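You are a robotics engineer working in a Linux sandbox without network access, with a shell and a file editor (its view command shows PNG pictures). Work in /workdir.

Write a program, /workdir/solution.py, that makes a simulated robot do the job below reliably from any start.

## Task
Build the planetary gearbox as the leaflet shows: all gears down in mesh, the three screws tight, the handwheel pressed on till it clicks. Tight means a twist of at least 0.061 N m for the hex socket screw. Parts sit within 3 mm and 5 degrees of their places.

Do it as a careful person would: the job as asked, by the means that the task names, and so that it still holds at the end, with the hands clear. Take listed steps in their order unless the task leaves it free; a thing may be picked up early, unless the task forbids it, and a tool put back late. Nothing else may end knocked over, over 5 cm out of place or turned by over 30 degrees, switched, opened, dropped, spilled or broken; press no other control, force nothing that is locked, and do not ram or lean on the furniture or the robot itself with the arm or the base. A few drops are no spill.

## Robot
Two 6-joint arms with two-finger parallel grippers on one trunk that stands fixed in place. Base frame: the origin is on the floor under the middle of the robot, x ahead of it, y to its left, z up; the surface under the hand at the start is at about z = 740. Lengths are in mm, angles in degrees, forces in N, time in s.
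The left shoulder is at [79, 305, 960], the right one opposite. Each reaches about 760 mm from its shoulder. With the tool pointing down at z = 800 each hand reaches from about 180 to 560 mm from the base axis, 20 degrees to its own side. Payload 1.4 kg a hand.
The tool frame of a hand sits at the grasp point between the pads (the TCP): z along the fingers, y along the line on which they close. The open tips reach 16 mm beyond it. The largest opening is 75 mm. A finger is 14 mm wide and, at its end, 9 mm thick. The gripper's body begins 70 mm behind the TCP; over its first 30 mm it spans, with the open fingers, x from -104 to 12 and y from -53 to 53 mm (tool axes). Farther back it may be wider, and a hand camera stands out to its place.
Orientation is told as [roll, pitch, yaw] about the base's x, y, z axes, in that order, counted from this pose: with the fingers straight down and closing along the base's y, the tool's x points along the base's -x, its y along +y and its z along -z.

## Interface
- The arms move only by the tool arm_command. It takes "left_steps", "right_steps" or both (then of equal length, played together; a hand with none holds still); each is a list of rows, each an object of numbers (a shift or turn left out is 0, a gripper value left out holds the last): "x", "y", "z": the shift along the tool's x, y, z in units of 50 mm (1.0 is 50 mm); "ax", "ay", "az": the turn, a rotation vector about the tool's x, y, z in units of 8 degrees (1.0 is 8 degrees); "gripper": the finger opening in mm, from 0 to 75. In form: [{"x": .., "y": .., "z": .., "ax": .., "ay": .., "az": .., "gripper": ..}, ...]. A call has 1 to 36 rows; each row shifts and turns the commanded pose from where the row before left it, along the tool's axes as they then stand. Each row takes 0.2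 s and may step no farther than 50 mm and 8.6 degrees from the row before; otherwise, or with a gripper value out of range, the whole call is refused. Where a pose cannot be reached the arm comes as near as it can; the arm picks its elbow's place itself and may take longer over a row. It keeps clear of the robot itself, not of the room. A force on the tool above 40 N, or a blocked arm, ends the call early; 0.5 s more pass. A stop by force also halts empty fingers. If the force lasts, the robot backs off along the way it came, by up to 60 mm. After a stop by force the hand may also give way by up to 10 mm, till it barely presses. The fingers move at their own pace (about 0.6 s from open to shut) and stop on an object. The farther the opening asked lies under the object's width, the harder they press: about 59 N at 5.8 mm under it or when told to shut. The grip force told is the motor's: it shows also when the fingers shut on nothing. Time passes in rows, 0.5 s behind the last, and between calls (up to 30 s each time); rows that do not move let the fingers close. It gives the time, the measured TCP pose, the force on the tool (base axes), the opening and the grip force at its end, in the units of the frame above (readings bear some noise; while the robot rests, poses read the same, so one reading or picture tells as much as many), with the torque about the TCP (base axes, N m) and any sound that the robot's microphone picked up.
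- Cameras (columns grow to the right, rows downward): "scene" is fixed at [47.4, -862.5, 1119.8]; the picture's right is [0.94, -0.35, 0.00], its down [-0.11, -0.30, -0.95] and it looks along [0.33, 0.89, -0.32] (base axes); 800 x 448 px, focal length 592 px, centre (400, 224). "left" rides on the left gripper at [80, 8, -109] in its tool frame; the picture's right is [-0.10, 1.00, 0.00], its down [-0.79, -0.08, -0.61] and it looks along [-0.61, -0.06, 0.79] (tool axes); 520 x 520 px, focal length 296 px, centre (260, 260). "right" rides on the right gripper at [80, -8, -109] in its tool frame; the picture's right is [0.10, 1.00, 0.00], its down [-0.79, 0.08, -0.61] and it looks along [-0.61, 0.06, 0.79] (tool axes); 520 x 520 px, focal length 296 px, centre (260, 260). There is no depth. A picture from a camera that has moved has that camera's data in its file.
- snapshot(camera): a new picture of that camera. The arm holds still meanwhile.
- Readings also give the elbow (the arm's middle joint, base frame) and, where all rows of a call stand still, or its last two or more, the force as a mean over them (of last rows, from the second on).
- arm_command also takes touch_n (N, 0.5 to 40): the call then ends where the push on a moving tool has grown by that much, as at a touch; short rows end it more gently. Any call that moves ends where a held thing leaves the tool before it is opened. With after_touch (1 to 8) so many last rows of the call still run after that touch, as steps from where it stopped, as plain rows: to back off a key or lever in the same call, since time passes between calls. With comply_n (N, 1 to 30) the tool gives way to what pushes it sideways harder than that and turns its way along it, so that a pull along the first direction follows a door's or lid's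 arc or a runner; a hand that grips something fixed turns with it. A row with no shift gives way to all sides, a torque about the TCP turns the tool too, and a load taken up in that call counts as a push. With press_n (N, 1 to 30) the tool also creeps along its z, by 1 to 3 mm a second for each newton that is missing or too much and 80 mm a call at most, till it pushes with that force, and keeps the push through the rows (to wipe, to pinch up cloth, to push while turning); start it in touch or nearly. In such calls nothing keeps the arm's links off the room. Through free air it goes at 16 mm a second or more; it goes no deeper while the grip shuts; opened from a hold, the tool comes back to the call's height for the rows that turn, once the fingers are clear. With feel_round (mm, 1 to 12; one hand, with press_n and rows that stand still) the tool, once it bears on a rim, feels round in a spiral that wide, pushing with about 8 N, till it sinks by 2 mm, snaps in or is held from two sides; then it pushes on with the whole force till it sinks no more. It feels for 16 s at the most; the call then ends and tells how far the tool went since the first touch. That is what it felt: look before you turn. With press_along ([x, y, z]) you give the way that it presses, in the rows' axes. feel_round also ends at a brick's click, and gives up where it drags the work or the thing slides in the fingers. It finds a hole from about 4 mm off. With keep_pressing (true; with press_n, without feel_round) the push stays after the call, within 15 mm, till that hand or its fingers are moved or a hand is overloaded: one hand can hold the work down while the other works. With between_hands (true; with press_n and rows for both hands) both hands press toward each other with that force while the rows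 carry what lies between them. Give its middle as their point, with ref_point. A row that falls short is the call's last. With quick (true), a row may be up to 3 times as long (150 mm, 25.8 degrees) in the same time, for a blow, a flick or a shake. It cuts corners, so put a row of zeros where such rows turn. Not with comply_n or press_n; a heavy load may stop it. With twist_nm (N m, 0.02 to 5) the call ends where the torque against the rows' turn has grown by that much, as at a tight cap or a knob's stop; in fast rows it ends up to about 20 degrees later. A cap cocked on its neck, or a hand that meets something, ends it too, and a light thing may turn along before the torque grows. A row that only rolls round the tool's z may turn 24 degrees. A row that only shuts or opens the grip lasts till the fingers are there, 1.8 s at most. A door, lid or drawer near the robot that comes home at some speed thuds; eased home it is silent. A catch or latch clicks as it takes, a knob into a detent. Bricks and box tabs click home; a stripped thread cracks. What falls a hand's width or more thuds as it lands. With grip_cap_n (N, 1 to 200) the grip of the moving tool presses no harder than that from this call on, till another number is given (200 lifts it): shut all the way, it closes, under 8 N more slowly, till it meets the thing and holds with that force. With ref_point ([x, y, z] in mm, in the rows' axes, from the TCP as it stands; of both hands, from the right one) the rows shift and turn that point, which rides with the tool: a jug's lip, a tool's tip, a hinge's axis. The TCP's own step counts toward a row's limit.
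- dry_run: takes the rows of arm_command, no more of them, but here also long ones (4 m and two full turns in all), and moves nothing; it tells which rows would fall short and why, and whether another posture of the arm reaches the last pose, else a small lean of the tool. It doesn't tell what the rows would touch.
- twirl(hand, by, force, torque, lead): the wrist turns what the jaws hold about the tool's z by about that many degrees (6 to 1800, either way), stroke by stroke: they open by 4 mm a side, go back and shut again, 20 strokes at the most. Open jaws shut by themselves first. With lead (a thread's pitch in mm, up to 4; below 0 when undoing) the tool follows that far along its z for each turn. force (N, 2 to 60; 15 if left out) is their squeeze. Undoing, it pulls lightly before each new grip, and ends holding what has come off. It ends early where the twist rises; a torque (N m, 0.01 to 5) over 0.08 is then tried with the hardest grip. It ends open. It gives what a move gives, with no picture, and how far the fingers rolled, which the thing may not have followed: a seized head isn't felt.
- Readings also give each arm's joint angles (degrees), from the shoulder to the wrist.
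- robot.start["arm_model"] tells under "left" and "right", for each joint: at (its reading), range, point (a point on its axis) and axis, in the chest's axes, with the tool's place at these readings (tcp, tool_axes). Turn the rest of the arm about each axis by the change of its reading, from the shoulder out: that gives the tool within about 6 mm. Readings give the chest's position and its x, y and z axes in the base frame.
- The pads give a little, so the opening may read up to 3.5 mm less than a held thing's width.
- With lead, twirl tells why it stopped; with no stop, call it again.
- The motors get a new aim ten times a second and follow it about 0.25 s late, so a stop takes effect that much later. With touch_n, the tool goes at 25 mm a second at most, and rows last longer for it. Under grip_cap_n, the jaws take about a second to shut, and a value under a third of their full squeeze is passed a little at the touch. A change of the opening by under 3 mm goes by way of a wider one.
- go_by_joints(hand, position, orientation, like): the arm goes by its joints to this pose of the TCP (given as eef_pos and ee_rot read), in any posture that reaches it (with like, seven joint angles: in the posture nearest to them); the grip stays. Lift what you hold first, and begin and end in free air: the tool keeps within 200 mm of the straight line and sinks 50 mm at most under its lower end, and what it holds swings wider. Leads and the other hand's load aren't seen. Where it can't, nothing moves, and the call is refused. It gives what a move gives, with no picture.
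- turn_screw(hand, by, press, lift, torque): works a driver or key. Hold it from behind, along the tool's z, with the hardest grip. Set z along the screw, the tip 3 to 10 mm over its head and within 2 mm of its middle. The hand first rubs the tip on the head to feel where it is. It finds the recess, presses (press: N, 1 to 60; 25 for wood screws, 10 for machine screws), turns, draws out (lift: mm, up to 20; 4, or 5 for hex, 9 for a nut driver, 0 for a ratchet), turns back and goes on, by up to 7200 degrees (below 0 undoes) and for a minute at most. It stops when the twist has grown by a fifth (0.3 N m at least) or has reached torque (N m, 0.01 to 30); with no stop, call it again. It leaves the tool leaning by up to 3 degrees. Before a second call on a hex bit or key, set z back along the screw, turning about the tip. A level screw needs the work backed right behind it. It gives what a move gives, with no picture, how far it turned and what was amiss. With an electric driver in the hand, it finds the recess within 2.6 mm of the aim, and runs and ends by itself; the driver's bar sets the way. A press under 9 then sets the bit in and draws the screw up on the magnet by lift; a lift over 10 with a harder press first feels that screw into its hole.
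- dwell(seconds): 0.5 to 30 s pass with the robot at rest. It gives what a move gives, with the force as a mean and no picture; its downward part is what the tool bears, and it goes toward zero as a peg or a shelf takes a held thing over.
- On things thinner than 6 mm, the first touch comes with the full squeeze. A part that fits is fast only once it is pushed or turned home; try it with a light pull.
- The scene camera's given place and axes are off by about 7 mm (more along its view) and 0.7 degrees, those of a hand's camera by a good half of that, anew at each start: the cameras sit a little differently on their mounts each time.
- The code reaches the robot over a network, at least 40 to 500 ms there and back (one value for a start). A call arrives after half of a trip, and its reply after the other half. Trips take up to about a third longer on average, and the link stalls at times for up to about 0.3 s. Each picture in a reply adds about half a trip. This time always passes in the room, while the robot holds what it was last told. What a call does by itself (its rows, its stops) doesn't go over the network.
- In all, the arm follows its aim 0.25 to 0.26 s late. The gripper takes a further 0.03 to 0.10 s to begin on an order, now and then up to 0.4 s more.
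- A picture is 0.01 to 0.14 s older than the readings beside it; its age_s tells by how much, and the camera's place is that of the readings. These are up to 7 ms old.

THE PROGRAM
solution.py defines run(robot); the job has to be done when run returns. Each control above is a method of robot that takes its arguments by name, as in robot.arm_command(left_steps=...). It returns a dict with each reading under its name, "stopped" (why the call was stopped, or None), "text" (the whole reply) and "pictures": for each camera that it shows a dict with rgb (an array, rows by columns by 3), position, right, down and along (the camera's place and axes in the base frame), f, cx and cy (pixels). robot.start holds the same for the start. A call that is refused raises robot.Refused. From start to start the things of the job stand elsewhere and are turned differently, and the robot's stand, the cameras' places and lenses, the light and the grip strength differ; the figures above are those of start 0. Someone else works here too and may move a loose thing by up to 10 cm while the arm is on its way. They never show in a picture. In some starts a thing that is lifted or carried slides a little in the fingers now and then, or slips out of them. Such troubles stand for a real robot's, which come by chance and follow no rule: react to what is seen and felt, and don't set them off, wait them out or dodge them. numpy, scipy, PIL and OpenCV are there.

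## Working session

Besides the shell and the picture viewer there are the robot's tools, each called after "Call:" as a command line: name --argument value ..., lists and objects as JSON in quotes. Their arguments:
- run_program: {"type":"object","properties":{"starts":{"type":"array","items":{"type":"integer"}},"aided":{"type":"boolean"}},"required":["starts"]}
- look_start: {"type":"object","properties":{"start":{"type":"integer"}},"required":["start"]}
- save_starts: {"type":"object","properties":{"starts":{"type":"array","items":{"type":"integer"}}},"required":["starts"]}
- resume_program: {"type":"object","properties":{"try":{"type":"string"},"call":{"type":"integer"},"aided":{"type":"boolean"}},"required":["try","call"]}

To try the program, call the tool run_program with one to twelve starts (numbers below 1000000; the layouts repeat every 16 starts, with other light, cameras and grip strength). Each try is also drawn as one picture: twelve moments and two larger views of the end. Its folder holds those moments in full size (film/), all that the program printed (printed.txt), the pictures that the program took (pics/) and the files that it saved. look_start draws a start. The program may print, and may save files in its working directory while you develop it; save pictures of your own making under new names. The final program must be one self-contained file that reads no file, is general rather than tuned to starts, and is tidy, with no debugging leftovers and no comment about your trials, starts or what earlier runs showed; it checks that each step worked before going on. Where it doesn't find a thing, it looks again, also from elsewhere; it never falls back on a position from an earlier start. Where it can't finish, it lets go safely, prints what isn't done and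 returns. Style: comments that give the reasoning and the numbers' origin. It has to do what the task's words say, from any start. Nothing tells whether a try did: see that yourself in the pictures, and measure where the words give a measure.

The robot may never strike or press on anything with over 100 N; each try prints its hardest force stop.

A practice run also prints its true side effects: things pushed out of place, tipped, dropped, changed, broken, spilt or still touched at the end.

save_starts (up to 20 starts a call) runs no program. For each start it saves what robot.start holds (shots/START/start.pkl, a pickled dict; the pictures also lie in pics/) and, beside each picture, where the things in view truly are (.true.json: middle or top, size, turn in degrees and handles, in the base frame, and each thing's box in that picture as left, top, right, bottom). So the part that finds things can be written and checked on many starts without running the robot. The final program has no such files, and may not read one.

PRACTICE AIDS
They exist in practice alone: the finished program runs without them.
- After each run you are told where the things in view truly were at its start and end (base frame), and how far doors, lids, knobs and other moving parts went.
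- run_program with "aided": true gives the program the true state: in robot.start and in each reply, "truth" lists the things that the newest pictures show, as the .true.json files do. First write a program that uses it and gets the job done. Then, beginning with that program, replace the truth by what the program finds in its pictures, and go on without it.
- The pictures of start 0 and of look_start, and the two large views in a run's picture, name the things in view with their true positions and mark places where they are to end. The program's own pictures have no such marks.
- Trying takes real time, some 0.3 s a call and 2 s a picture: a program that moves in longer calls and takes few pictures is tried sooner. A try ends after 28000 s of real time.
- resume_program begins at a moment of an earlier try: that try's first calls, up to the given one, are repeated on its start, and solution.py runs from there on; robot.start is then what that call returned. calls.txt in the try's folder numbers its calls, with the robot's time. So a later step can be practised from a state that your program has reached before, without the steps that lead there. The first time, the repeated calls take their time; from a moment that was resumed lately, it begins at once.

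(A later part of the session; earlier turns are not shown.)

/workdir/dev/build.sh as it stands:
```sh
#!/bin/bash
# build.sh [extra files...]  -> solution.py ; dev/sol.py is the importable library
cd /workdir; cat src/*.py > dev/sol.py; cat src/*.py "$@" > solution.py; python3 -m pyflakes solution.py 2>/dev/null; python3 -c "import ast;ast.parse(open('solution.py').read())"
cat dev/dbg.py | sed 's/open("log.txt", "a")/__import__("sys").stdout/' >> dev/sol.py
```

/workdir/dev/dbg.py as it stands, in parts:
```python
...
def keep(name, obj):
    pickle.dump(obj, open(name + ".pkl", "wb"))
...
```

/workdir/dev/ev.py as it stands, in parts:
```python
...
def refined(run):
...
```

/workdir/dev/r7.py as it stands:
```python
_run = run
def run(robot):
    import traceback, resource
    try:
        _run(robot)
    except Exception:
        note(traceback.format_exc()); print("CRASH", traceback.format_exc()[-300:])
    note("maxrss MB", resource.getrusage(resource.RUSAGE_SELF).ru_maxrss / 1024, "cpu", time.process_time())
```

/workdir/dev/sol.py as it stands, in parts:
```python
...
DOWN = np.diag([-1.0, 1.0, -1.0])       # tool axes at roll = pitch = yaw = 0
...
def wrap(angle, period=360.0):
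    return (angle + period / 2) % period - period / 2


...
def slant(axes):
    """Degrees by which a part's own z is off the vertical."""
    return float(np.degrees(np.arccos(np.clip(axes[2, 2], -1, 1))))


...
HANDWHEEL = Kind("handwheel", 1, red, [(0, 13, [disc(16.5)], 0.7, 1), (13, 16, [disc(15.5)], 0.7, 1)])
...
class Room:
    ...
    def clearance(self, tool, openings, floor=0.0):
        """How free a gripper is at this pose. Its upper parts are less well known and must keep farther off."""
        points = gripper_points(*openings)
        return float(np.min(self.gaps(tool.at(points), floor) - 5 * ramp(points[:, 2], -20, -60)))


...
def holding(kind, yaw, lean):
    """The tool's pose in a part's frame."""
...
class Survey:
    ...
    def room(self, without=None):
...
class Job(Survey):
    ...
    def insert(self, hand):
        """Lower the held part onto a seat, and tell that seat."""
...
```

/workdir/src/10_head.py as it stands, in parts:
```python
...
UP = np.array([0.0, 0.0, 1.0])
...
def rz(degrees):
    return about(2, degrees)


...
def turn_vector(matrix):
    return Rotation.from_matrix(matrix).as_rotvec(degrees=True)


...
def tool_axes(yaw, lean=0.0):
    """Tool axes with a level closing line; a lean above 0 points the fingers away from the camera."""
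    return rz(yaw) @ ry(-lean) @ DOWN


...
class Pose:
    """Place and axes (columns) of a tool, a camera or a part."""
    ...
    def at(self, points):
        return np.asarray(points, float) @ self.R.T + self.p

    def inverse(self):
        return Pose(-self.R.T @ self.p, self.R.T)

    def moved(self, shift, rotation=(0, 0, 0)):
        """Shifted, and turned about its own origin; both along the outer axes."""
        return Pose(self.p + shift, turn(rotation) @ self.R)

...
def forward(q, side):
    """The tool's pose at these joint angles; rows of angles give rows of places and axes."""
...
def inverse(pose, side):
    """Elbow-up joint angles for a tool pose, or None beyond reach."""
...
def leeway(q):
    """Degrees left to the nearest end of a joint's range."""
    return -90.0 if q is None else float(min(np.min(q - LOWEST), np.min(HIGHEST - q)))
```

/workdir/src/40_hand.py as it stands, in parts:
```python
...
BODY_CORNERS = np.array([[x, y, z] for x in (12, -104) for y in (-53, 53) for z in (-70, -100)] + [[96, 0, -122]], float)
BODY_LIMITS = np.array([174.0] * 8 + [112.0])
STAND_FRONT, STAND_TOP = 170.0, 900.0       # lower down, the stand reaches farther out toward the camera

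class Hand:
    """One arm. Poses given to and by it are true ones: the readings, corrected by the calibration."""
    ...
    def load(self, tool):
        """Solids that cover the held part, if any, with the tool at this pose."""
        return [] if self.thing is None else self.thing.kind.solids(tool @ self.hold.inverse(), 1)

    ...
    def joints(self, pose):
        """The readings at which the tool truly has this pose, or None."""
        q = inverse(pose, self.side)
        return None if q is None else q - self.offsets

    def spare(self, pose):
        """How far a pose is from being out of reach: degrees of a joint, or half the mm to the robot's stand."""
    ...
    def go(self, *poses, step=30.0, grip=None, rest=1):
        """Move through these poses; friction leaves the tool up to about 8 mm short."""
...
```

```bash
cd /workdir/dev; cat > t47.py <<'E'
from ev import *
sol.note=lambda *a:0
j=refined('019_start40');h=j.hands[0]
j.board=Pose([366.48,-395.29,740]);room=j.room()
p=np.array([199.2,-370.65,740])
for lean in (-35,-28,-21,-14,0,14,21,28,35,45):
    o=[]
    for yaw in range(-180,180,10):
        tool=(Pose(p,rz(yaw))@holding(HANDWHEEL,0,lean)).moved(-UP*1.5)
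        q=h.joints(tool)
        if q is None: continue
        c=forward(q,1).at(BODY_CORNERS)
        o.append((min(h.spare(tool),h.spare(tool.moved(UP*55))),yaw,leeway(q),(c[:8,0]-174).min(),c[-1,0],c[-1,2],room.clearance(tool,(33,47),740),q.round()))
    for x in sorted(o,key=lambda x:-x[0])[:2]: print(lean,np.round(x[:7],1),x[7])
E
python3 t47.py; cat r8.py | head -60; python3 -c "
import pickle;D=pickle.load(open('body.pkl','rb'));print(type(D),len(D));print(D[:3] if isinstance(D,list) else list(D.items())[:3])"
```

```text
-35 [ 16.3  30.   45.7  35.3 202.6 908.2  -7.9] [  0.  41. 127.  42. 106. -26.]
-35 [ 16.2  20.   42.6  46.7 202.4 908.3 -13.9] [ -4.  43. 124.  45. 103. -21.]
-28 [  8.1  40.   38.   16.3 187.1 906.4  -2.2] [  3.  33. 137.  32. 106. -35.]
-28 [  7.6 -40.   43.7  17.1 185.2 907.6 -11.8] [-32.  39. 124.  44.  86.   6.]
-21 [  1.8 -40.   44.    9.4 169.6 903.5  -8.6] [-32.  33. 131.  37.  86.   7.]
-21 [  1.6 -30.   44.4  19.  165.8 903.3 -13.7] [-28.  33. 131.  37.  88.   1.]
-14 [ -1.5 -40.   37.    1.5 154.7 897.   -1.6] [-31.  26. 138.  30.  87.   7.]
-14 [ -1.6 -30.   37.4  10.1 148.9 896.7 -10.1] [-28.  26. 138.  30.  89.   1.]
0 [-11.3 -50.   22.7 -19.7 138.8 877.4  24.1] [-32.  13. 152.  15.  89.  17.]
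0 [-11.5 -40.   23.1 -14.4 127.3 877.1  14.5] [-30.  13. 152.  15.  89.   9.]
14 [-12.6 -90.   11.8 -25.2 200.  853.6  52.5] [-26.   2. 163.   8. 102.  62.]
14 [-12.8  90.   -0.7 -25.5 205.  850.2  47.2] [ -27.    5.  159.   22.   77. -119.]
21 [-12.6 -90.    9.6 -25.2 200.1 838.2  50.7] [-18.   0. 165.   7. 109.  69.]
21 [-12.8  90.   -8.8 -25.6 205.  834.8  48.6] [ -34.    9.  155.   27.   72. -127.]
28 [-12.7 -90.    8.7 -25.4 200.1 821.2  44.4] [ -9.   1. 166.   7. 117.  78.]
28 [ -15.8 -100.    12.   -31.7  226.3  821.2   40.5] [ -9.   4. 163.  13. 117.  90.]
35 [-12.8 -90.    9.2 -25.6 200.  802.8  29. ] [ -0.   4. 166.   9. 124.  88.]
35 [ -14.6 -100.    13.7  -29.3  227.7  802.6   24.8] [ -1.   8. 161.  17. 124. 100.]
45 [ -12.8 -110.    -7.6  -25.6  257.2  774.1    1.9] [  8.  21. 151.  32. 128. 126.]
45 [ -12.9 -100.     1.6  -25.9  228.9  774.3    1.3] [ 10.  18. 156.  24. 131. 116.]
def run(robot):
    h, l = Hand(robot, "right"), Hand(robot, "left")
    l.go(Pose([270, 380, 950], tool_axes(0))); h.go(Pose([270, -380, 950], tool_axes(0)))
    rng = np.random.default_rng(int(abs(robot.start["right_eef_pos"][0] * 1000) % 99991)); out = []
    def row(a, b):
        return dict(zip(("x", "y", "z", "ax", "ay", "az"), map(float, [*a.R.T @ (b.p - a.p) / 50, *turn_vector(a.R.T @ b.R) / 8])))
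    while len(out) < 130:
        hand = (h, l)[len(out) % 2]; s = hand.side
        y, z, lean = rng.uniform(-330, 200) * s, rng.choice([750, 770, 790, 830, 880, 940]), rng.choice([0, 0, 0, 7, -14, 14, 28])
        yaw = hand.outward(np.array([270, y, 0])) + rng.uniform(-110, 110)
        P = [Pose([x, y, z], tool_axes(yaw, lean)) for x in range(345, 170, -5)]
        P = [p for p in P if leeway(inverse(p, s)) > 3]
        if len(P) < 15: continue
        Q = [forward(hand.aim, s)] + P
        try: r = robot.dry_run(**{hand.name + "_steps": [row(a, b) for a, b in zip(Q, Q[1:])]})
        except robot.Refused as e: continue
        out.append((s, [(p.p, p.R) for p in P], r["text"]))
    keep("dry", out)
<class 'tuple'> 2Traceback (most recent call last):
  File "<string>", line 2, in <module>
    import pickle;D=pickle.load(open('body.pkl','rb'));print(type(D),len(D));print(D[:3] if isinstance(D,list) else list(D.items())[:3])
                                                                                                                         ^^^^^^^
AttributeError: 'tuple' object has no attribute 'items'
```

```bash
cd /workdir; ls runs/019_start40 runs/019_start40/film | head -40; ls shots/8/pics; python3 - <<'E'
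import pickle,glob
f=glob.glob('/workdir/runs/*/dry.pkl');print(f)
D=pickle.load(open(f[0],'rb'))
for s,P,t in D[:4]: print(s,P[0][0],P[-1][0],t[:400])
E
```

```text
runs/019_start40:
calls.txt
film.png
log.txt
printed.txt
refined.pkl
snaps.pkl
solution.py
survey.pkl
000_left.json
000_left.png
000_left.true.json
000_right.json
000_right.png
000_right.true.json
000_scene.json
000_scene.png
000_scene.true.json
['/workdir/runs/020_start32/dry.pkl', '/workdir/runs/024_start81/dry.pkl', '/workdir/runs/024_start80/dry.pkl']ls: cannot access 'runs/019_start40/film': No such file or directory
Traceback (most recent call last):
  File "<stdin>", line 4, in <module>
ValueError: too many values to unpack (expected 3)
```

```bash
cd /workdir; python3 - <<'E'
import pickle,glob
D=pickle.load(open('/workdir/runs/024_start81/dry.pkl','rb'))
for s,P,t in D[:3]: print(s,P[0][0],P[-1][0],t[:500])
E
```

```text
1 [345.          64.42862478 830.        ] [175.          64.42862478 830.        ] right hand would fall short: row 15, 16, 17, 18, 19, 20, 21, 22, 23, 24, 25, 26, 27, 28, 29, 30, 31, 32, 33, 34, 35 (row 15: the arm would meet the robot's body; short by 4.0 mm and 0.0 degrees; no clear posture reaches the last pose from here)
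-1 [345.         100.64597693 750.        ] [175.         100.64597693 750.        ] left hand would fall short: row 22, 23, 24, 25, 26, 27, 28, 29, 30, 31, 32, 33, 34, 35 (row 22: the arm would meet the robot's body; short by 5.0 mm and 0.0 degrees; no clear posture reaches the last pose from here)
1 [345.         143.94260865 770.        ] [175.         143.94260865 770.        ] right hand would fall short: row 16, 17, 18, 19, 20, 21, 22, 23, 24, 25, 26, 27, 28, 29, 30, 31, 32, 33, 34, 35 (row 16: the arm would meet the robot's body; short by 3.0 mm and 0.0 degrees; no clear posture reaches the last pose from here)
```

View /workdir/runs/019_start40/film.png

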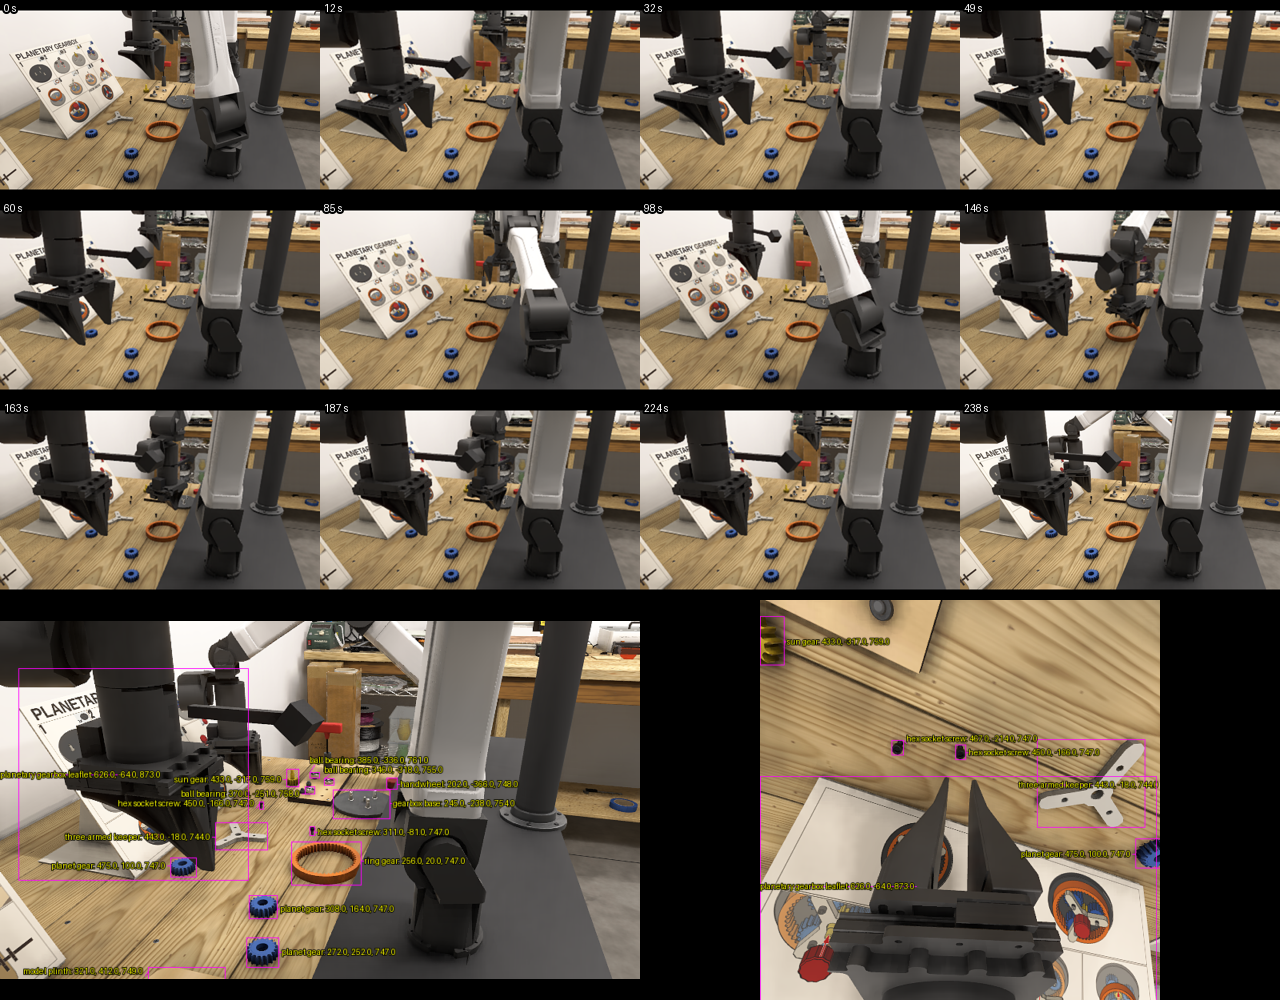

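```bash
cd /workdir; cat > dev/r9.py <<'E'
def run(robot):
    h, l = Hand(robot, "right"), Hand(robot, "left")
    l.go(Pose([270, 380, 950], tool_axes(0))); h.go(Pose([270, -380, 950], tool_axes(0)))
    out = []
    def row(a, b):
        return dict(zip(("x", "y", "z", "ax", "ay", "az"), map(float, [*a.R.T @ (b.p - a.p) / 50, *turn_vector(a.R.T @ b.R) / 8])))
    for y in (-240, -330, -370, -410, -450, -500):
      for z, lean in ((757, 0), (757, -14), (792, 0)):
        for yaw in (-110, -90, -60, -30, 0, 30):
            P = [Pose([x, y, z], tool_axes(yaw, lean)) for x in range(290, 118, -5)]
            P = [p for p in P if leeway(inverse(p, 1)) > 3]
            if len(P) < 10: continue
            Q = [forward(h.aim, 1)] + P
            try: r = robot.dry_run(right_steps=[row(a, b) for a, b in zip(Q, Q[1:])])
            except robot.Refused as e: continue
            out.append((y, z, lean, yaw, [(p.p, p.R) for p in P], r["text"]))
    keep("dry", out)
E
dev/build.sh dev/dbg.py dev/r9.py
```

```text
(no output)
```

Call:
run_program --starts '[40]'

```text
start 40: the program ran to its end; ended at 43 s after 108 calls; force stops 0; side effects: none; picture: runs/026_start40/film.png
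truly, at the start (base frame, mm): gearbox base middle [245.0, -238.0, 754.0], turned -95.0 degrees; ball bearing middle [370.0, -251.0, 758.0], turned -85.0 degrees; planet gear middle [308.0, 164.0, 747.0], turned -65.0 degrees; ball bearing middle [346.0, -318.0, 755.0], turned -78.0 degrees; planet gear middle [272.0, 252.0, 747.0], turned 10.0 degrees; ball bearing middle [385.0, -336.0, 761.0], turned -90.0 degrees; planet gear middle [475.0, 100.0, 747.0], turned 141.0 degrees; sun gear middle [433.0, -317.0, 759.0], turned -42.0 degrees; ring gear middle [256.0, 20.0, 747.0], turned -77.0 degrees; three-armed keeper middle [443.0, -18.0, 744.0], turned -24.0 degrees; hex socket screw middle [467.0, -214.0, 747.0], turned 50.0 degrees; hex socket screw middle [311.0, -81.0, 747.0], turned -19.0 degrees; hex socket screw middle [450.0, -166.0, 747.0], turned -168.0 degrees; handwheel middle [202.0, -366.0, 748.0], turned -29.0 degrees; tee handle hex key middle [370.0, -391.0, 813.0], turned 0.0 degrees; planetary gearbox leaflet middle [626.0, -64.0, 873.0], turned -91.0 degrees
truly, at the end (base frame, mm): gearbox base middle [245.0, -238.0, 754.0], turned -95.0 degrees; ball bearing middle [370.0, -251.0, 758.0], turned -85.0 degrees; planet gear middle [308.0, 164.0, 747.0], turned -65.0 degrees; ball bearing middle [346.0, -318.0, 755.0], turned -78.0 degrees; planet gear middle [272.0, 252.0, 747.0], turned 10.0 degrees; ball bearing middle [385.0, -336.0, 761.0], turned -90.0 degrees; planet gear middle [475.0, 100.0, 747.0], turned 141.0 degrees; sun gear middle [433.0, -317.0, 759.0], turned -42.0 degrees; ring gear middle [256.0, 20.0, 747.0], turned -77.0 degrees; three-armed keeper middle [443.0, -18.0, 744.0], turned -24.0 degrees; hex socket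 screw middle [467.0, -214.0, 747.0], turned 50.0 degrees; hex socket screw middle [311.0, -81.0, 747.0], turned -19.0 degrees; hex socket screw middle [450.0, -166.0, 747.0], turned -168.0 degrees; handwheel middle [202.0, -366.0, 748.0], turned -29.0 degrees; tee handle hex key middle [370.0, -391.0, 813.0], turned 0.0 degrees; model plinth middle [321.0, 412.0, 749.0], turned -90.0 degrees
```

```bash
cd /workdir; python3 - <<'E'
import pickle,re,sys
sys.path.insert(0,'dev')
from sol import *
D=pickle.load(open('/workdir/runs/026_start40/dry.pkl','rb'))
for y,z,lean,yaw,P,t in D:
    m=re.search(r'fall short: row (\d+).*?\((row \d+: [^;]*)',t)
    k=int(m.group(1))-1 if m else None
    p=Pose(*P[k if m else -1]);c=p.at(BODY_CORNERS);i=np.argmin(c[:8,0])
    if z==757 or yaw in(0,-90): print(y,z,lean,yaw,'x',p.p[0],'STOP' if m else 'end ', 'body',c[i].round(),'cam',c[-1].round(),'' if not m or 'body' in m.group(2) else m.group(2))
E
```

```text
-240 757 0 -90 x 220.0 STOP body [ 167. -228.  827.] cam [ 220. -144.  879.] 
-240 757 0 -60 x 215.0 STOP body [ 163. -256.  827.] cam [ 167. -157.  879.] 
-240 757 0 -30 x 195.0 STOP body [ 158. -280.  827.] cam [ 112. -192.  879.] 
-240 757 0 0 x 195.0 STOP body [ 183. -293.  827.] cam [  99. -240.  879.] 
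-240 757 0 30 x 195.0 STOP body [ 158. -200.  827.] cam [ 112. -288.  879.] 
-240 757 -14 -110 x 255.0 STOP body [ 162. -339.  829.] cam [ 277. -180.  899.] 
-240 757 -14 -90 x 220.0 STOP body [ 167. -245.  828.] cam [ 220. -176.  899.] 
-240 757 -14 -60 x 210.0 STOP body [ 167. -271.  828.] cam [ 178. -185.  899.] 
-240 757 -14 -30 x 190.0 STOP body [ 168. -289.  828.] cam [ 135. -208.  899.] 
-240 757 -14 0 x 160.0 STOP body [ 165. -293.  828.] cam [  96. -240.  899.] 
-240 757 -14 30 x 190.0 STOP body [ 168. -191.  828.] cam [ 135. -272.  899.] 
-240 792 0 -90 x 220.0 STOP body [ 167. -228.  862.] cam [ 220. -144.  914.] 
-240 792 0 0 x 175.0 STOP body [ 163. -293.  862.] cam [  79. -240.  914.] 
-330 757 0 -110 x 250.0 STOP body [ 165. -410.  827.] cam [ 283. -240.  879.] 
-330 757 0 -90 x 220.0 STOP body [ 167. -318.  827.] cam [ 220. -234.  879.] 
-330 757 0 -60 x 215.0 STOP body [ 163. -346.  827.] cam [ 167. -247.  879.] 
-330 757 0 -30 x 195.0 STOP body [ 158. -370.  827.] cam [ 112. -282.  879.] 
-330 757 0 0 x 200.0 STOP body [ 188. -383.  827.] cam [ 104. -330.  879.] 
-330 757 0 30 x 195.0 STOP body [ 158. -290.  827.] cam [ 112. -378.  879.] 
-330 757 -14 -110 x 255.0 STOP body [ 162. -429.  829.] cam [ 277. -270.  899.] 
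-330 757 -14 -90 x 220.0 STOP body [ 167. -335.  828.] cam [ 220. -266.  899.] 
-330 757 -14 -60 x 210.0 STOP body [ 167. -361.  828.] cam [ 178. -275.  899.] 
-330 757 -14 -30 x 190.0 STOP body [ 168. -379.  828.] cam [ 135. -298.  899.] 
-330 757 -14 0 x 160.0 STOP body [ 165. -383.  828.] cam [  96. -330.  899.] 
-330 757 -14 30 x 190.0 STOP body [ 168. -281.  828.] cam [ 135. -362.  899.] 
-330 792 0 -90 x 220.0 STOP body [ 167. -318.  862.] cam [ 220. -234.  914.] 
-330 792 0 0 x 190.0 STOP body [ 178. -383.  862.] cam [  94. -330.  914.] 
-370 757 0 -110 x 250.0 STOP body [ 165. -450.  827.] cam [ 283. -280.  879.] 
-370 757 0 -90 x 220.0 STOP body [ 167. -358.  827.] cam [ 220. -274.  879.] 
-370 757 0 -60 x 215.0 STOP body [ 163. -386.  827.] cam [ 167. -287.  879.] 
-370 757 0 -30 x 195.0 STOP body [ 158. -410.  827.] cam [ 112. -322.  879.] 
-370 757 0 0 x 190.0 STOP body [ 178. -423.  827.] cam [  94. -370.  879.] 
-370 757 0 30 x 195.0 STOP body [ 158. -330.  827.] cam [ 112. -418.  879.] 
-370 757 -14 -110 x 250.0 STOP body [ 157. -469.  829.] cam [ 272. -310.  899.] 
-370 757 -14 -90 x 220.0 STOP body [ 167. -375.  828.] cam [ 220. -306.  899.] 
-370 757 -14 -60 x 210.0 STOP body [ 167. -401.  828.] cam [ 178. -315.  899.] 
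-370 757 -14 -30 x 185.0 STOP body [ 163. -419.  828.] cam [ 130. -338.  899.] 
-370 757 -14 0 x 160.0 STOP body [ 165. -423.  828.] cam [  96. -370.  899.] 
-370 757 -14 30 x 185.0 STOP body [ 163. -321.  828.] cam [ 130. -402.  899.] 
-370 792 0 -90 x 220.0 STOP body [ 167. -358.  862.] cam [ 220. -274.  914.] 
-370 792 0 0 x 165.0 STOP body [ 153. -423.  862.] cam [  69. -370.  914.] 
-410 757 0 -110 x 235.0 STOP body [ 150. -490.  827.] cam [ 268. -320.  879.] 
-410 757 0 -90 x 220.0 STOP body [ 167. -398.  827.] cam [ 220. -314.  879.] 
-410 757 0 -60 x 210.0 STOP body [ 158. -426.  827.] cam [ 162. -327.  879.] 
-410 757 0 -30 x 185.0 STOP body [ 148. -450.  827.] cam [ 102. -362.  879.] 
-410 757 0 0 x 170.0 STOP body [ 158. -463.  827.] cam [  74. -410.  879.] 
-410 757 0 30 x 195.0 STOP body [ 158. -370.  827.] cam [ 112. -458.  879.] 
-410 757 -14 -110 x 235.0 STOP body [ 142. -509.  829.] cam [ 257. -350.  899.] 
-410 757 -14 -90 x 220.0 STOP body [ 167. -415.  828.] cam [ 220. -346.  899.] 
-410 757 -14 -60 x 195.0 STOP body [ 152. -441.  828.] cam [ 163. -355.  899.] 
-410 757 -14 -30 x 160.0 STOP body [ 138. -459.  828.] cam [ 105. -378.  899.] 
-410 757 -14 0 x 160.0 STOP body [ 165. -463.  828.] cam [  96. -410.  899.] 
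-410 757 -14 30 x 185.0 STOP body [ 163. -361.  828.] cam [ 130. -442.  899.] 
-410 792 0 -90 x 220.0 STOP body [ 167. -398.  862.] cam [ 220. -314.  914.] 
-410 792 0 0 x 165.0 STOP body [ 153. -463.  862.] cam [  69. -410.  914.] 
-450 757 0 -110 x 220.0 STOP body [ 135. -530.  827.] cam [ 253. -360.  879.] 
-450 757 0 -90 x 120.0 end  body [  67. -438.  827.] cam [ 120. -354.  879.] 
-450 757 0 -60 x 155.0 STOP body [ 103. -466.  827.] cam [ 107. -367.  879.] 
-450 757 0 -30 x 160.0 STOP body [ 123. -490.  827.] cam [  77. -402.  879.] 
-450 757 0 0 x 170.0 STOP body [ 158. -503.  827.] cam [  74. -450.  879.] 
-450 757 0 30 x 195.0 STOP body [ 158. -410.  827.] cam [ 112. -498.  879.] 
-450 757 -14 -110 x 220.0 STOP body [ 127. -549.  829.] cam [ 242. -390.  899.] 
-450 757 -14 -90 x 120.0 end  body [  67. -455.  828.] cam [ 120. -386.  899.] 
-450 757 -14 -60 x 125.0 STOP body [  82. -481.  828.] cam [  93. -395.  899.] 
-450 757 -14 -30 x 140.0 STOP body [ 118. -499.  828.] cam [  85. -418.  899.] 
-450 757 -14 0 x 160.0 STOP body [ 165. -503.  828.] cam [  96. -450.  899.] 
-450 757 -14 30 x 190.0 STOP body [ 168. -401.  828.] cam [ 135. -482.  899.] 
-450 792 0 -90 x 120.0 end  body [  67. -438.  862.] cam [ 120. -354.  914.] 
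-450 792 0 0 x 165.0 STOP body [ 153. -503.  862.] cam [  69. -450.  914.] 
-500 757 0 -110 x 120.0 end  body [  35. -580.  827.] cam [ 153. -410.  879.] 
-500 757 0 -90 x 120.0 end  body [  67. -488.  827.] cam [ 120. -404.  879.] 
-500 757 0 -60 x 120.0 end  body [  68. -516.  827.] cam [  72. -417.  879.] 
-500 757 0 -30 x 120.0 end  body [  83. -540.  827.] cam [  37. -452.  879.] 
-500 757 0 0 x 120.0 end  body [ 108. -553.  827.] cam [  24. -500.  879.] 
-500 757 0 30 x 170.0 STOP body [ 133. -460.  827.] cam [  87. -548.  879.] 
-500 757 -14 -110 x 120.0 end  body [  27. -599.  829.] cam [ 142. -440.  899.] 
-500 757 -14 -90 x 120.0 end  body [  67. -505.  828.] cam [ 120. -436.  899.] 
-500 757 -14 -60 x 120.0 end  body [  77. -531.  828.] cam [  88. -445.  899.] 
-500 757 -14 -30 x 120.0 end  body [  98. -549.  828.] cam [  65. -468.  899.] 
-500 757 -14 0 x 120.0 end  body [ 125. -553.  828.] cam [  56. -500.  899.] 
-500 757 -14 30 x 170.0 STOP body [ 148. -451.  828.] cam [ 115. -532.  899.] 
-500 792 0 -90 x 120.0 end  body [  67. -488.  862.] cam [ 120. -404.  914.] 
-500 792 0 0 x 120.0 end  body [ 108. -553.  862.] cam [  24. -500.  914.] 
```

```bash
cd /workdir; cat > dev/t48.py <<'E'
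import pickle,re,sys
from sol import *
S=[]
for r in('024_start80','024_start81'):
    S+=[(s,P,t) for s,P,t in pickle.load(open(f'/workdir/runs/{r}/dry.pkl','rb'))]
S+=[(1,P,t) for *_,P,t in pickle.load(open('/workdir/runs/026_start40/dry.pkl','rb'))]
C=np.array([[x,y*s,z] for x,y in((12,35),(0,53),(-104,53)) for s in(1,-1) for z in(-70,-100)]+[[96,0,-122]],float)
rows=[]
for s,P,t in S:
    m=re.search(r'fall short: row (\d+).*?\((row \d+: [^;]*)',t)
    if not m or 'body' not in m.group(2): continue
    k=int(m.group(1))-1
    if k==0: continue
    p=Pose(*P[k]);c=p.at(C)
    rows.append((c[:-1,0].min(),*c[-1],p.p[1]*s,p.p[2],wrap(p.yaw+180)*s,slant(p.R@DOWN)))
rows=np.array(rows);print(len(rows),np.percentile(rows[:,0],[0,10,25,50,75,90,100]))
for r in sorted(rows[rows[:,0]>170].tolist(),key=lambda r:r[3]): print(np.round(r))
E
cd dev; python3 t48.py
```

```text
272 [ 84.1  147.32 160.7  167.01 172.57 192.53 243.89]
[228. 172. -56. 813. -16. 750. -30.  28.]
[ 234.  166. -161.  813. -114.  750.   19.   28.]
[ 243.  164. -128.  833. -109.  770.    8.   28.]
[235. 165.  46. 833.  -3. 770.  18.  28.]
[ 228.  170. -158.  833.   90.  770.  -29.   28.]
[241. 166. -53. 845.  21. 750. -15.  14.]
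[ 190.  161. -260.  845. -170.  750.   47.   14.]
[182. 176.  67. 845. -37. 750. -59.  14.]
[ 233.  168.   55.  845. -104.  750.  -24.   14.]
[ 193.  180.   52.  845. -153.  750.  -55.   14.]
[214. 166. 103. 845. -30. 750.  36.  14.]
[239. 170. 128. 853.  84. 790. -18.  28.]
[ 194.  179.  131.  853. -244.  790.  -53.   28.]
[243. 165.  61. 853. -84. 790.  -9.  28.]
[ 171.  227. -154.  853. -296.  790.  -91.   28.]
[ 244.  164.  220.  853. -204.  790.    6.   28.]
[ 241.  161. -158.  859. -176.  750.   -9.    7.]
[203. 176. 111. 859.  30. 750. -48.   7.]
[ 170.  267. -222.  865. -102.  770.  102.   14.]
[ 179.  158.  295.  865. -200.  770.   51.   14.]
[ 223.  160. -152.  865. -205.  770.  -26.   14.]
[ 217.  157. -137.  865.  -78.  770.   28.   14.]
[ 240.  158. -112.  865.  -98.  770.    7.   14.]
[228. 150. -97. 872.  82. 750.  -9.   0.]
[181. 170. -11. 872. -68. 750. -55.   0.]
[ 172.  179. -119.  872. -206.  750.  -64.    0.]
[ 224.  153. -155.  872. -181.  750.  -16.    0.]
[ 174.  153. -301.  872. -227.  750.   50.    0.]
[ 171.  184.  338.  872. -249.  750.   68.    0.]
[ 196.  156. -225.  872. -163.  750.   40.    0.]
[ 226.  151.  240.  872. -260.  750.  -12.    0.]
[ 209.  162.   44.  872. -101.  750.  -36.    0.]
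[ 226.  151.  213.  872. -233.  750.  -12.    0.]
[174. 155.  12. 872.  62. 750.  51.   0.]
[181. 155. -24. 872.  46. 750.  48.   0.]
[ 226.  151. -292.  872. -311.  750.  -11.    0.]
[192. 164. 108. 872.  38. 750. -47.   0.]
[ 218.  161.  173.  872. -219.  750.  -29.    0.]
[ 175.  170.  248.  872. -330.  750.  -58.    0.]
[236. 154. -21. 872.  25. 750.   3.   0.]
[ 183.   99. -240.  879. -240.  757.    0.    0.]
[ 188.  104. -330.  879. -330.  757.    0.    0.]
[ 178.   94. -370.  879. -370.  757.    0.    0.]
[ 171.  185.  253.  879. -151.  770.   68.    7.]
[ 171.  218. -278.  879. -168.  770.   86.    7.]
[ 189.  105.  278.  879. -272.  770.    3.    7.]
[ 180.  101.  274.  879. -256.  770.   10.    7.]
[ 184.  104.  268.  885. -287.  790.   -9.   14.]
[ 171.  194. -220.  892. -160.  750.   71.   14.]
[ 174.  176.   79.  892. -133.  750.  -57.   14.]
[174. 166. -21. 892.  71. 750.  52.  14.]
[ 175.  145. -365.  892. -326.  750.   38.   14.]
[ 172.  213.  278.  892. -183.  770.   83.    0.]
[ 171.  183.  -63.  892. -152.  770.  -67.    0.]
[ 174.  154. -214.  892. -288.  770.  -50.    0.]
[ 181.  106.  299.  892. -278.  770.   12.    0.]
[ 172.  215.  177.  892. -272.  770.  -84.    0.]
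[ 172.  144.  366.  892. -297.  770.   46.    0.]
[ 173.  178. -185.  899. -240.  757.  -60.   14.]
[ 177.  135. -208.  899. -240.  757.  -30.   14.]
[ 177.  135. -272.  899. -240.  757.   30.   14.]
[ 173.  178. -275.  899. -330.  757.  -60.   14.]
[ 177.  135. -298.  899. -330.  757.  -30.   14.]
[ 177.  135. -362.  899. -330.  757.   30.   14.]
[ 173.  178. -315.  899. -370.  757.  -60.   14.]
[ 172.  130. -338.  899. -370.  757.  -30.   14.]
[ 172.  130. -402.  899. -370.  757.   30.   14.]
[ 172.  130. -442.  899. -410.  757.   30.   14.]
[ 177.  135. -482.  899. -450.  757.   30.   14.]
[ 172.  175.  201.  899. -299.  790.  -63.    7.]
[ 178.  162. -202.  912. -249.  770.  -47.   14.]
[ 171.  209.  220.  912. -283.  770.  -80.   14.]
[ 173.  166. -272.  912. -222.  770.   53.   14.]
[173. 174.  57. 912.  28. 790.  61.   0.]
[ 172.  158. -239.  912. -317.  790.  -54.    0.]
[ 181.   99.  261.  912. -256.  790.    3.    0.]
[ 171.  163. -156.  912. -237.  790.  -57.    0.]
[172. 215. 179. 912. -84. 790.  84.   0.]
[ 177.  101. -297.  912. -279.  790.   11.    0.]
[ 178.   94. -330.  914. -330.  792.    0.    0.]
[ 173.  167.  256.  932. -205.  790.   53.   14.]
[ 172.   95.  231.  952. -214.  830.   10.    0.]
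[ 175.  137. -127.  972.  -92.  830.   34.   14.]
[ 185.  122. -259.  972. -268.  830.   -8.   14.]
[175. 127.  79. 972. -52. 830.  25.  14.]
[ 175.  165.  203.  972. -252.  830.  -51.   14.]
[ 174.  119. -233.  972. -214.  830.   18.   14.]
[ 199.  122.  285.  989. -307.  880.  -12.    7.]
[ 173.  120. -292. 1022. -314.  880.  -20.   14.]
```

```bash
cd /workdir; sed -i 's/^STAND_FRONT, STAND_TOP = 170.0, 900.0 /STAND_FRONT, STAND_TOP = 172.0, 879.0 /' src/40_hand.py; dev/build.sh dev/dbg.py dev/r7.py; cd dev; sed -i 's/(-35,-28,-21,-14,0,14,21,28,35,45)/(-28,-21,-14,-7,0)/; s/range(-180,180,10)/range(-180,180,5)/; s/key=lambda x:-x\[0\])\[:2\]/key=lambda x:-min(x[0]-2,x[6]+1))[:3]/' t47.py; python3 t47.py
```

```text
-28 [  5.6  45.   36.   11.2 188.4 906.4   2. ] [  5.  32. 139.  31. 107. -38.]
-28 [  8.1  40.   38.   16.3 187.1 906.4  -2.2] [  3.  33. 137.  32. 106. -35.]
-28 [ 10.8  35.   39.8  21.5 185.9 906.5  -3.3] [  0.  34. 135.  34. 105. -32.]
-21 [  6.6  35.   34.1  13.3 169.6 902.2   1.5] [ -2.  28. 141.  28. 102. -36.]
-21 [  4.3  40.   32.5   8.6 171.9 902.2   7.1] [ -0.  27. 143.  27. 103. -39.]
-21 [  2.1  45.   30.7   4.1 174.4 902.1  12.8] [  1.  26. 144.  25. 103. -43.]
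-14 [  4.6  30.   30.    9.2 150.9 895.6   4.5] [ -7.  22. 145.  24.  97. -37.]
-14 [  6.8  25.   31.2  13.6 148.3 895.6   1.1] [ -9.  23. 144.  25.  97. -34.]
-14 [  2.5  35.   28.7   4.9 153.9 895.5   8.2] [ -5.  21. 146.  23.  98. -41.]
-7 [  4.3 -20.   30.3   9.6 127.5 887.6   6.3] [-25.  20. 145.  22.  90.  -6.]
-7 [  4.2 -15.   30.1  14.1 125.6 887.4   8.8] [-23.  20. 145.  22.  90.  -9.]
-7 [  4.2 -10.   29.8  18.6 124.3 887.3   9.2] [-22.  19. 145.  22.  91. -13.]
0 [ -1.3 -20.   23.3  -0.1 111.4 876.4  19.4] [-25.  13. 152.  15.  89.  -6.]
0 [ -1.5 -15.   23.2   4.1 109.1 876.3  21.8] [-24.  13. 152.  15.  89. -10.]
0 [ -1.7  15.   21.3   2.6 110.4 875.6  12.9] [-18.  12. 154.  14.  89. -34.]
```

```bash
cd /workdir; dev/build.sh dev/dbg.py dev/r7.py
```

```text
(no output)
```

Call:
run_program --starts '[114,118,121,122]'

```text
start 114: the program ran to its end; ended at 1957 s after 1046 calls; force stops 0; side effects: none; picture: runs/027_start114/film.png
truly, at the start (base frame, mm): gearbox base middle [445.0, -137.0, 754.0], turned -90.0 degrees; ball bearing middle [492.0, -281.0, 755.0], turned -89.0 degrees; planet gear middle [486.0, 143.0, 747.0], turned 76.0 degrees; ball bearing middle [534.0, -263.0, 755.0], turned -90.0 degrees; planet gear middle [537.0, 231.0, 747.0], turned 169.0 degrees; ball bearing middle [519.0, -346.0, 755.0], turned -84.0 degrees; planet gear middle [512.0, 58.0, 747.0], turned -173.0 degrees; sun gear middle [340.0, -68.0, 759.0], turned 164.0 degrees; ring gear middle [390.0, 73.0, 747.0], turned -90.0 degrees; three-armed keeper middle [586.0, -40.0, 744.0], turned 161.0 degrees; hex socket screw middle [424.0, -409.0, 747.0], turned 122.0 degrees; hex socket screw middle [538.0, -165.0, 747.0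], turned 9.0 degrees; handwheel middle [405.0, -303.0, 748.0], turned -158.0 degrees; model plinth middle [471.0, 412.0, 749.0], turned -90.0 degrees; shoulder rib middle [387.0, 659.0, 776.0], turned -90.0 degrees; tee handle hex key middle [520.0, -391.0, 813.0], turned 0.0 degrees
truly, at the end (base frame, mm): gearbox base middle [445.0, -135.0, 754.0], turned -92.0 degrees; planet gear middle [431.0, -108.0, 758.0], turned 105.0 degrees; planet gear middle [428.0, -160.0, 758.0], turned -17.0 degrees; ball bearing middle [429.0, -160.0, 754.0], turned -160.0 degrees; planet gear middle [474.0, -136.0, 758.0], turned 146.0 degrees; sun gear middle [444.0, -135.0, 770.0], turned 153.0 degrees; ring gear middle [444.0, -134.0, 757.0], turned -93.0 degrees; three-armed keeper middle [438.0, -144.0, 770.0], turned 148.0 degrees; hex socket screw middle [429.0, -160.0, 772.0], turned -91.0 degrees; hex socket screw middle [430.0, -108.0, 772.0], turned 174.0 degrees; hex socket screw middle [475.0, -136.0, 772.0], turned -54.0 degrees; handwheel middle [444.0, -135.0, 787.0], turned -163.0 degrees; tee handle hex key middle [520.0, -391.0, 813.0], turned 0.0 degrees; model plinth middle [471.0, 412.0, 749.0], turned -90.0 degrees
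A step failed: the bearing is not where it was.
The gearbox is built.

start 118: the program ran to its end; ended at 1728 s after 1078 calls; force stops 0; side effects: none; picture: runs/027_start118/film.png
truly, at the start (base frame, mm): gearbox base middle [269.0, -142.0, 754.0], turned 117.0 degrees; ball bearing middle [418.0, -203.0, 755.0], turned -91.0 degrees; planet gear middle [376.0, 229.0, 747.0], turned -86.0 degrees; ball bearing middle [396.0, -297.0, 755.0], turned -99.0 degrees; planet gear middle [402.0, -102.0, 747.0], turned 127.0 degrees; ball bearing middle [406.0, -245.0, 755.0], turned -98.0 degrees; planet gear middle [536.0, 209.0, 747.0], turned -173.0 degrees; sun gear middle [532.0, -136.0, 759.0], turned -129.0 degrees; ring gear middle [289.0, 75.0, 747.0], turned -83.0 degrees; three-armed keeper middle [481.0, 13.0, 744.0], turned -36.0 degrees; hex socket screw middle [538.0, -246.0, 747.0], turned 174.0 degrees; hex socket screw middle [388.0, 4.0, 747.0], turned -91.0 degrees; hex socket screw middle [426.0, 24.0, 743.0], turned -173.0 degrees; handwheel middle [328.0, -379.0, 748.0], turned 88.0 degrees; tee handle hex key middle [420.0, -341.0, 813.0], turned 0.0 degrees; planetary gearbox leaflet middle [671.0, -143.0, 873.0], turned -89.0 degrees
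truly, at the end (base frame, mm): gearbox base middle [268.0, -140.0, 754.0], turned 117.0 degrees; planet gear middle [241.0, -153.0, 758.0], turned -47.0 degrees; planet gear middle [269.0, -109.0, 758.0], turned -164.0 degrees; planet gear middle [293.0, -155.0, 758.0], turned 157.0 degrees; sun gear middle [268.0, -140.0, 770.0], turned -59.0 degrees; ring gear middle [267.0, -138.0, 757.0], turned -26.0 degrees; three-armed keeper middle [257.0, -145.0, 770.0], turned 117.0 degrees; hex socket screw middle [293.0, -156.0, 776.0], turned 131.0 degrees; hex socket screw middle [269.0, -110.0, 776.0], turned -84.0 degrees; hex socket screw middle [360.0, -63.0, 743.0], turned -117.0 degrees; handwheel middle [328.0, -379.0, 748.0], turned 88.0 degrees; tee handle hex key middle [420.0, -341.0, 813.0], turned 0.0 degrees; model plinth middle [373.0, 462.0, 749.0], turned -91.0 degrees; shoulder rib middle [287.0, 709.0, 776.0], turned -90.0 degrees; hind leg piece middle [455.0, 717.0, 790.0], turned -90.0 degrees; plywood dinosaur leaflet middle [645.0, 590.0, 873.0], turned -90.0 degrees
A step failed: the planet did not go down.
A step failed: the planet did not go down.
A step failed: the lying screw is not in the fingers.
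A step failed: the lying screw is not in the fingers.
A step failed: the lying screw is not in the fingers.
A step failed: the lying screw is not in the fingers.
A step failed: something lies beside the lying screw.
A step failed: the lying screw is not in the fingers.
Giving up: one step failed five times.
Not done: 1 x screw to put in, 1 x handwheel to put in, 2 x screw to tighten

start 121: the program ran to its end; ended at 2743 s after 1416 calls; force stops 0; side effects: none; picture: runs/027_start121/film.png
truly, at the start (base frame, mm): gearbox base middle [436.0, -134.0, 754.0], turned 178.0 degrees; ball bearing middle [535.0, -244.0, 761.0], turned -90.0 degrees; planet gear middle [561.0, 264.0, 747.0], turned -13.0 degrees; ball bearing middle [516.0, -293.0, 755.0], turned -74.0 degrees; planet gear middle [543.0, 133.0, 747.0], turned 17.0 degrees; ball bearing middle [500.0, -336.0, 755.0], turned -103.0 degrees; planet gear middle [434.0, 167.0, 747.0], turned 53.0 degrees; sun gear middle [387.0, -312.0, 759.0], turned 12.0 degrees; ring gear middle [447.0, 21.0, 747.0], turned 83.0 degrees; three-armed keeper middle [604.0, -146.0, 744.0], turned -83.0 degrees; hex socket screw middle [536.0, -5.0, 747.0], turned 78.0 degrees; hex socket screw middle [591.0, 26.0, 747.0], turned -95.0 degrees; hex socket screw middle [422.0, -247.0, 747.0], turned 164.0 degrees; handwheel middle [693.0, -379.0, 748.0], turned 155.0 degrees; tee handle hex key middle [520.0, -391.0, 813.0], turned 0.0 degrees; model plinth middle [471.0, 412.0, 749.0], turned -90.0 degrees
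truly, at the end (base frame, mm): gearbox base middle [436.0, -131.0, 754.0], turned 177.0 degrees; planet gear middle [410.0, -115.0, 758.0], turned -142.0 degrees; planet gear middle [462.0, -117.0, 758.0], turned -100.0 degrees; planet gear middle [434.0, -161.0, 758.0], turned 16.0 degrees; sun gear middle [435.0, -131.0, 770.0], turned 26.0 degrees; ring gear middle [435.0, -130.0, 757.0], turned 13.0 degrees; three-armed keeper middle [435.0, -143.0, 770.0], turned 177.0 degrees; hex socket screw middle [434.0, -161.0, 772.0], turned -81.0 degrees; hex socket screw middle [410.0, -115.0, 772.0], turned 161.0 degrees; handwheel middle [435.0, -131.0, 787.0], turned -127.0 degrees; tee handle hex key middle [520.0, -391.0, 813.0], turned 0.0 degrees; model plinth middle [471.0, 412.0, 749.0], turned -90.0 degrees; shoulder rib middle [387.0, 659.0, 776.0], turned -90.0 degrees; belly rib middle [499.0, 661.0, 785.0], turned -90.0 degrees; hind leg piece middle [555.0, 667.0, 790.0], turned -90.0 degrees
A step failed: the planet did not go down.
A step failed: the planet did not go down.
A step failed: the base is not where it was.
A step failed: the base is not where it was.
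The gearbox is built.

start 122: the program ran to its end; ended at 2567 s after 1473 calls; force stops 0; side effects: none; picture: runs/027_start122/film.png
truly, at the start (base frame, mm): gearbox base middle [345.0, 2.0, 754.0], turned 91.0 degrees; ball bearing middle [485.0, -144.0, 761.0], turned -90.0 degrees; planet gear middle [449.0, 290.0, 747.0], turned 94.0 degrees; ball bearing middle [445.0, -171.0, 755.0], turned -80.0 degrees; planet gear middle [470.0, 52.0, 747.0], turned 11.0 degrees; ball bearing middle [444.0, -246.0, 755.0], turned -79.0 degrees; planet gear middle [482.0, 156.0, 747.0], turned 26.0 degrees; sun gear middle [335.0, -302.0, 759.0], turned 52.0 degrees; ring gear middle [349.0, 157.0, 747.0], turned -95.0 degrees; three-armed keeper middle [352.0, -152.0, 744.0], turned 47.0 degrees; hex socket screw middle [403.0, -305.0, 747.0], turned -129.0 degrees; hex socket screw middle [346.0, -234.0, 747.0], turned -19.0 degrees; hex socket screw middle [461.0, -82.0, 747.0], turned 124.0 degrees; handwheel middle [591.0, -221.0, 748.0], turned -27.0 degrees; tee handle hex key middle [470.0, -291.0, 813.0], turned 0.0 degrees; planetary gearbox leaflet middle [713.0, 133.0, 873.0], turned -100.0 degrees
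truly, at the end (base frame, mm): gearbox base middle [343.0, 1.0, 754.0], turned 92.0 degrees; planet gear middle [312.0, 0.0, 758.0], turned 98.0 degrees; planet gear middle [358.0, -25.0, 758.0], turned 34.0 degrees; planet gear middle [356.0, 27.0, 758.0], turned 78.0 degrees; sun gear middle [342.0, 1.0, 770.0], turned 145.0 degrees; ring gear middle [341.0, 0.0, 757.0], turned -161.0 degrees; three-armed keeper middle [330.0, 0.0, 770.0], turned 92.0 degrees; hex socket screw middle [358.0, -25.0, 772.0], turned 152.0 degrees; hex socket screw middle [313.0, 0.0, 772.0], turned 1.0 degrees; hex socket screw middle [357.0, 27.0, 772.0], turned 122.0 degrees; handwheel middle [342.0, 1.0, 787.0], turned 123.0 degrees; tee handle hex key middle [470.0, -291.0, 813.0], turned 0.0 degrees; model plinth middle [421.0, 512.0, 749.0], turned -90.0 degrees; belly rib middle [449.0, 761.0, 785.0], turned -90.0 degrees
A step failed: the planet did not go down.
A step failed: the planet did not go down.
A step failed: the planet is not where it was.
A step failed: the planet did not go down.
A step failed: a place is out of reach.
The gearbox is built.
```

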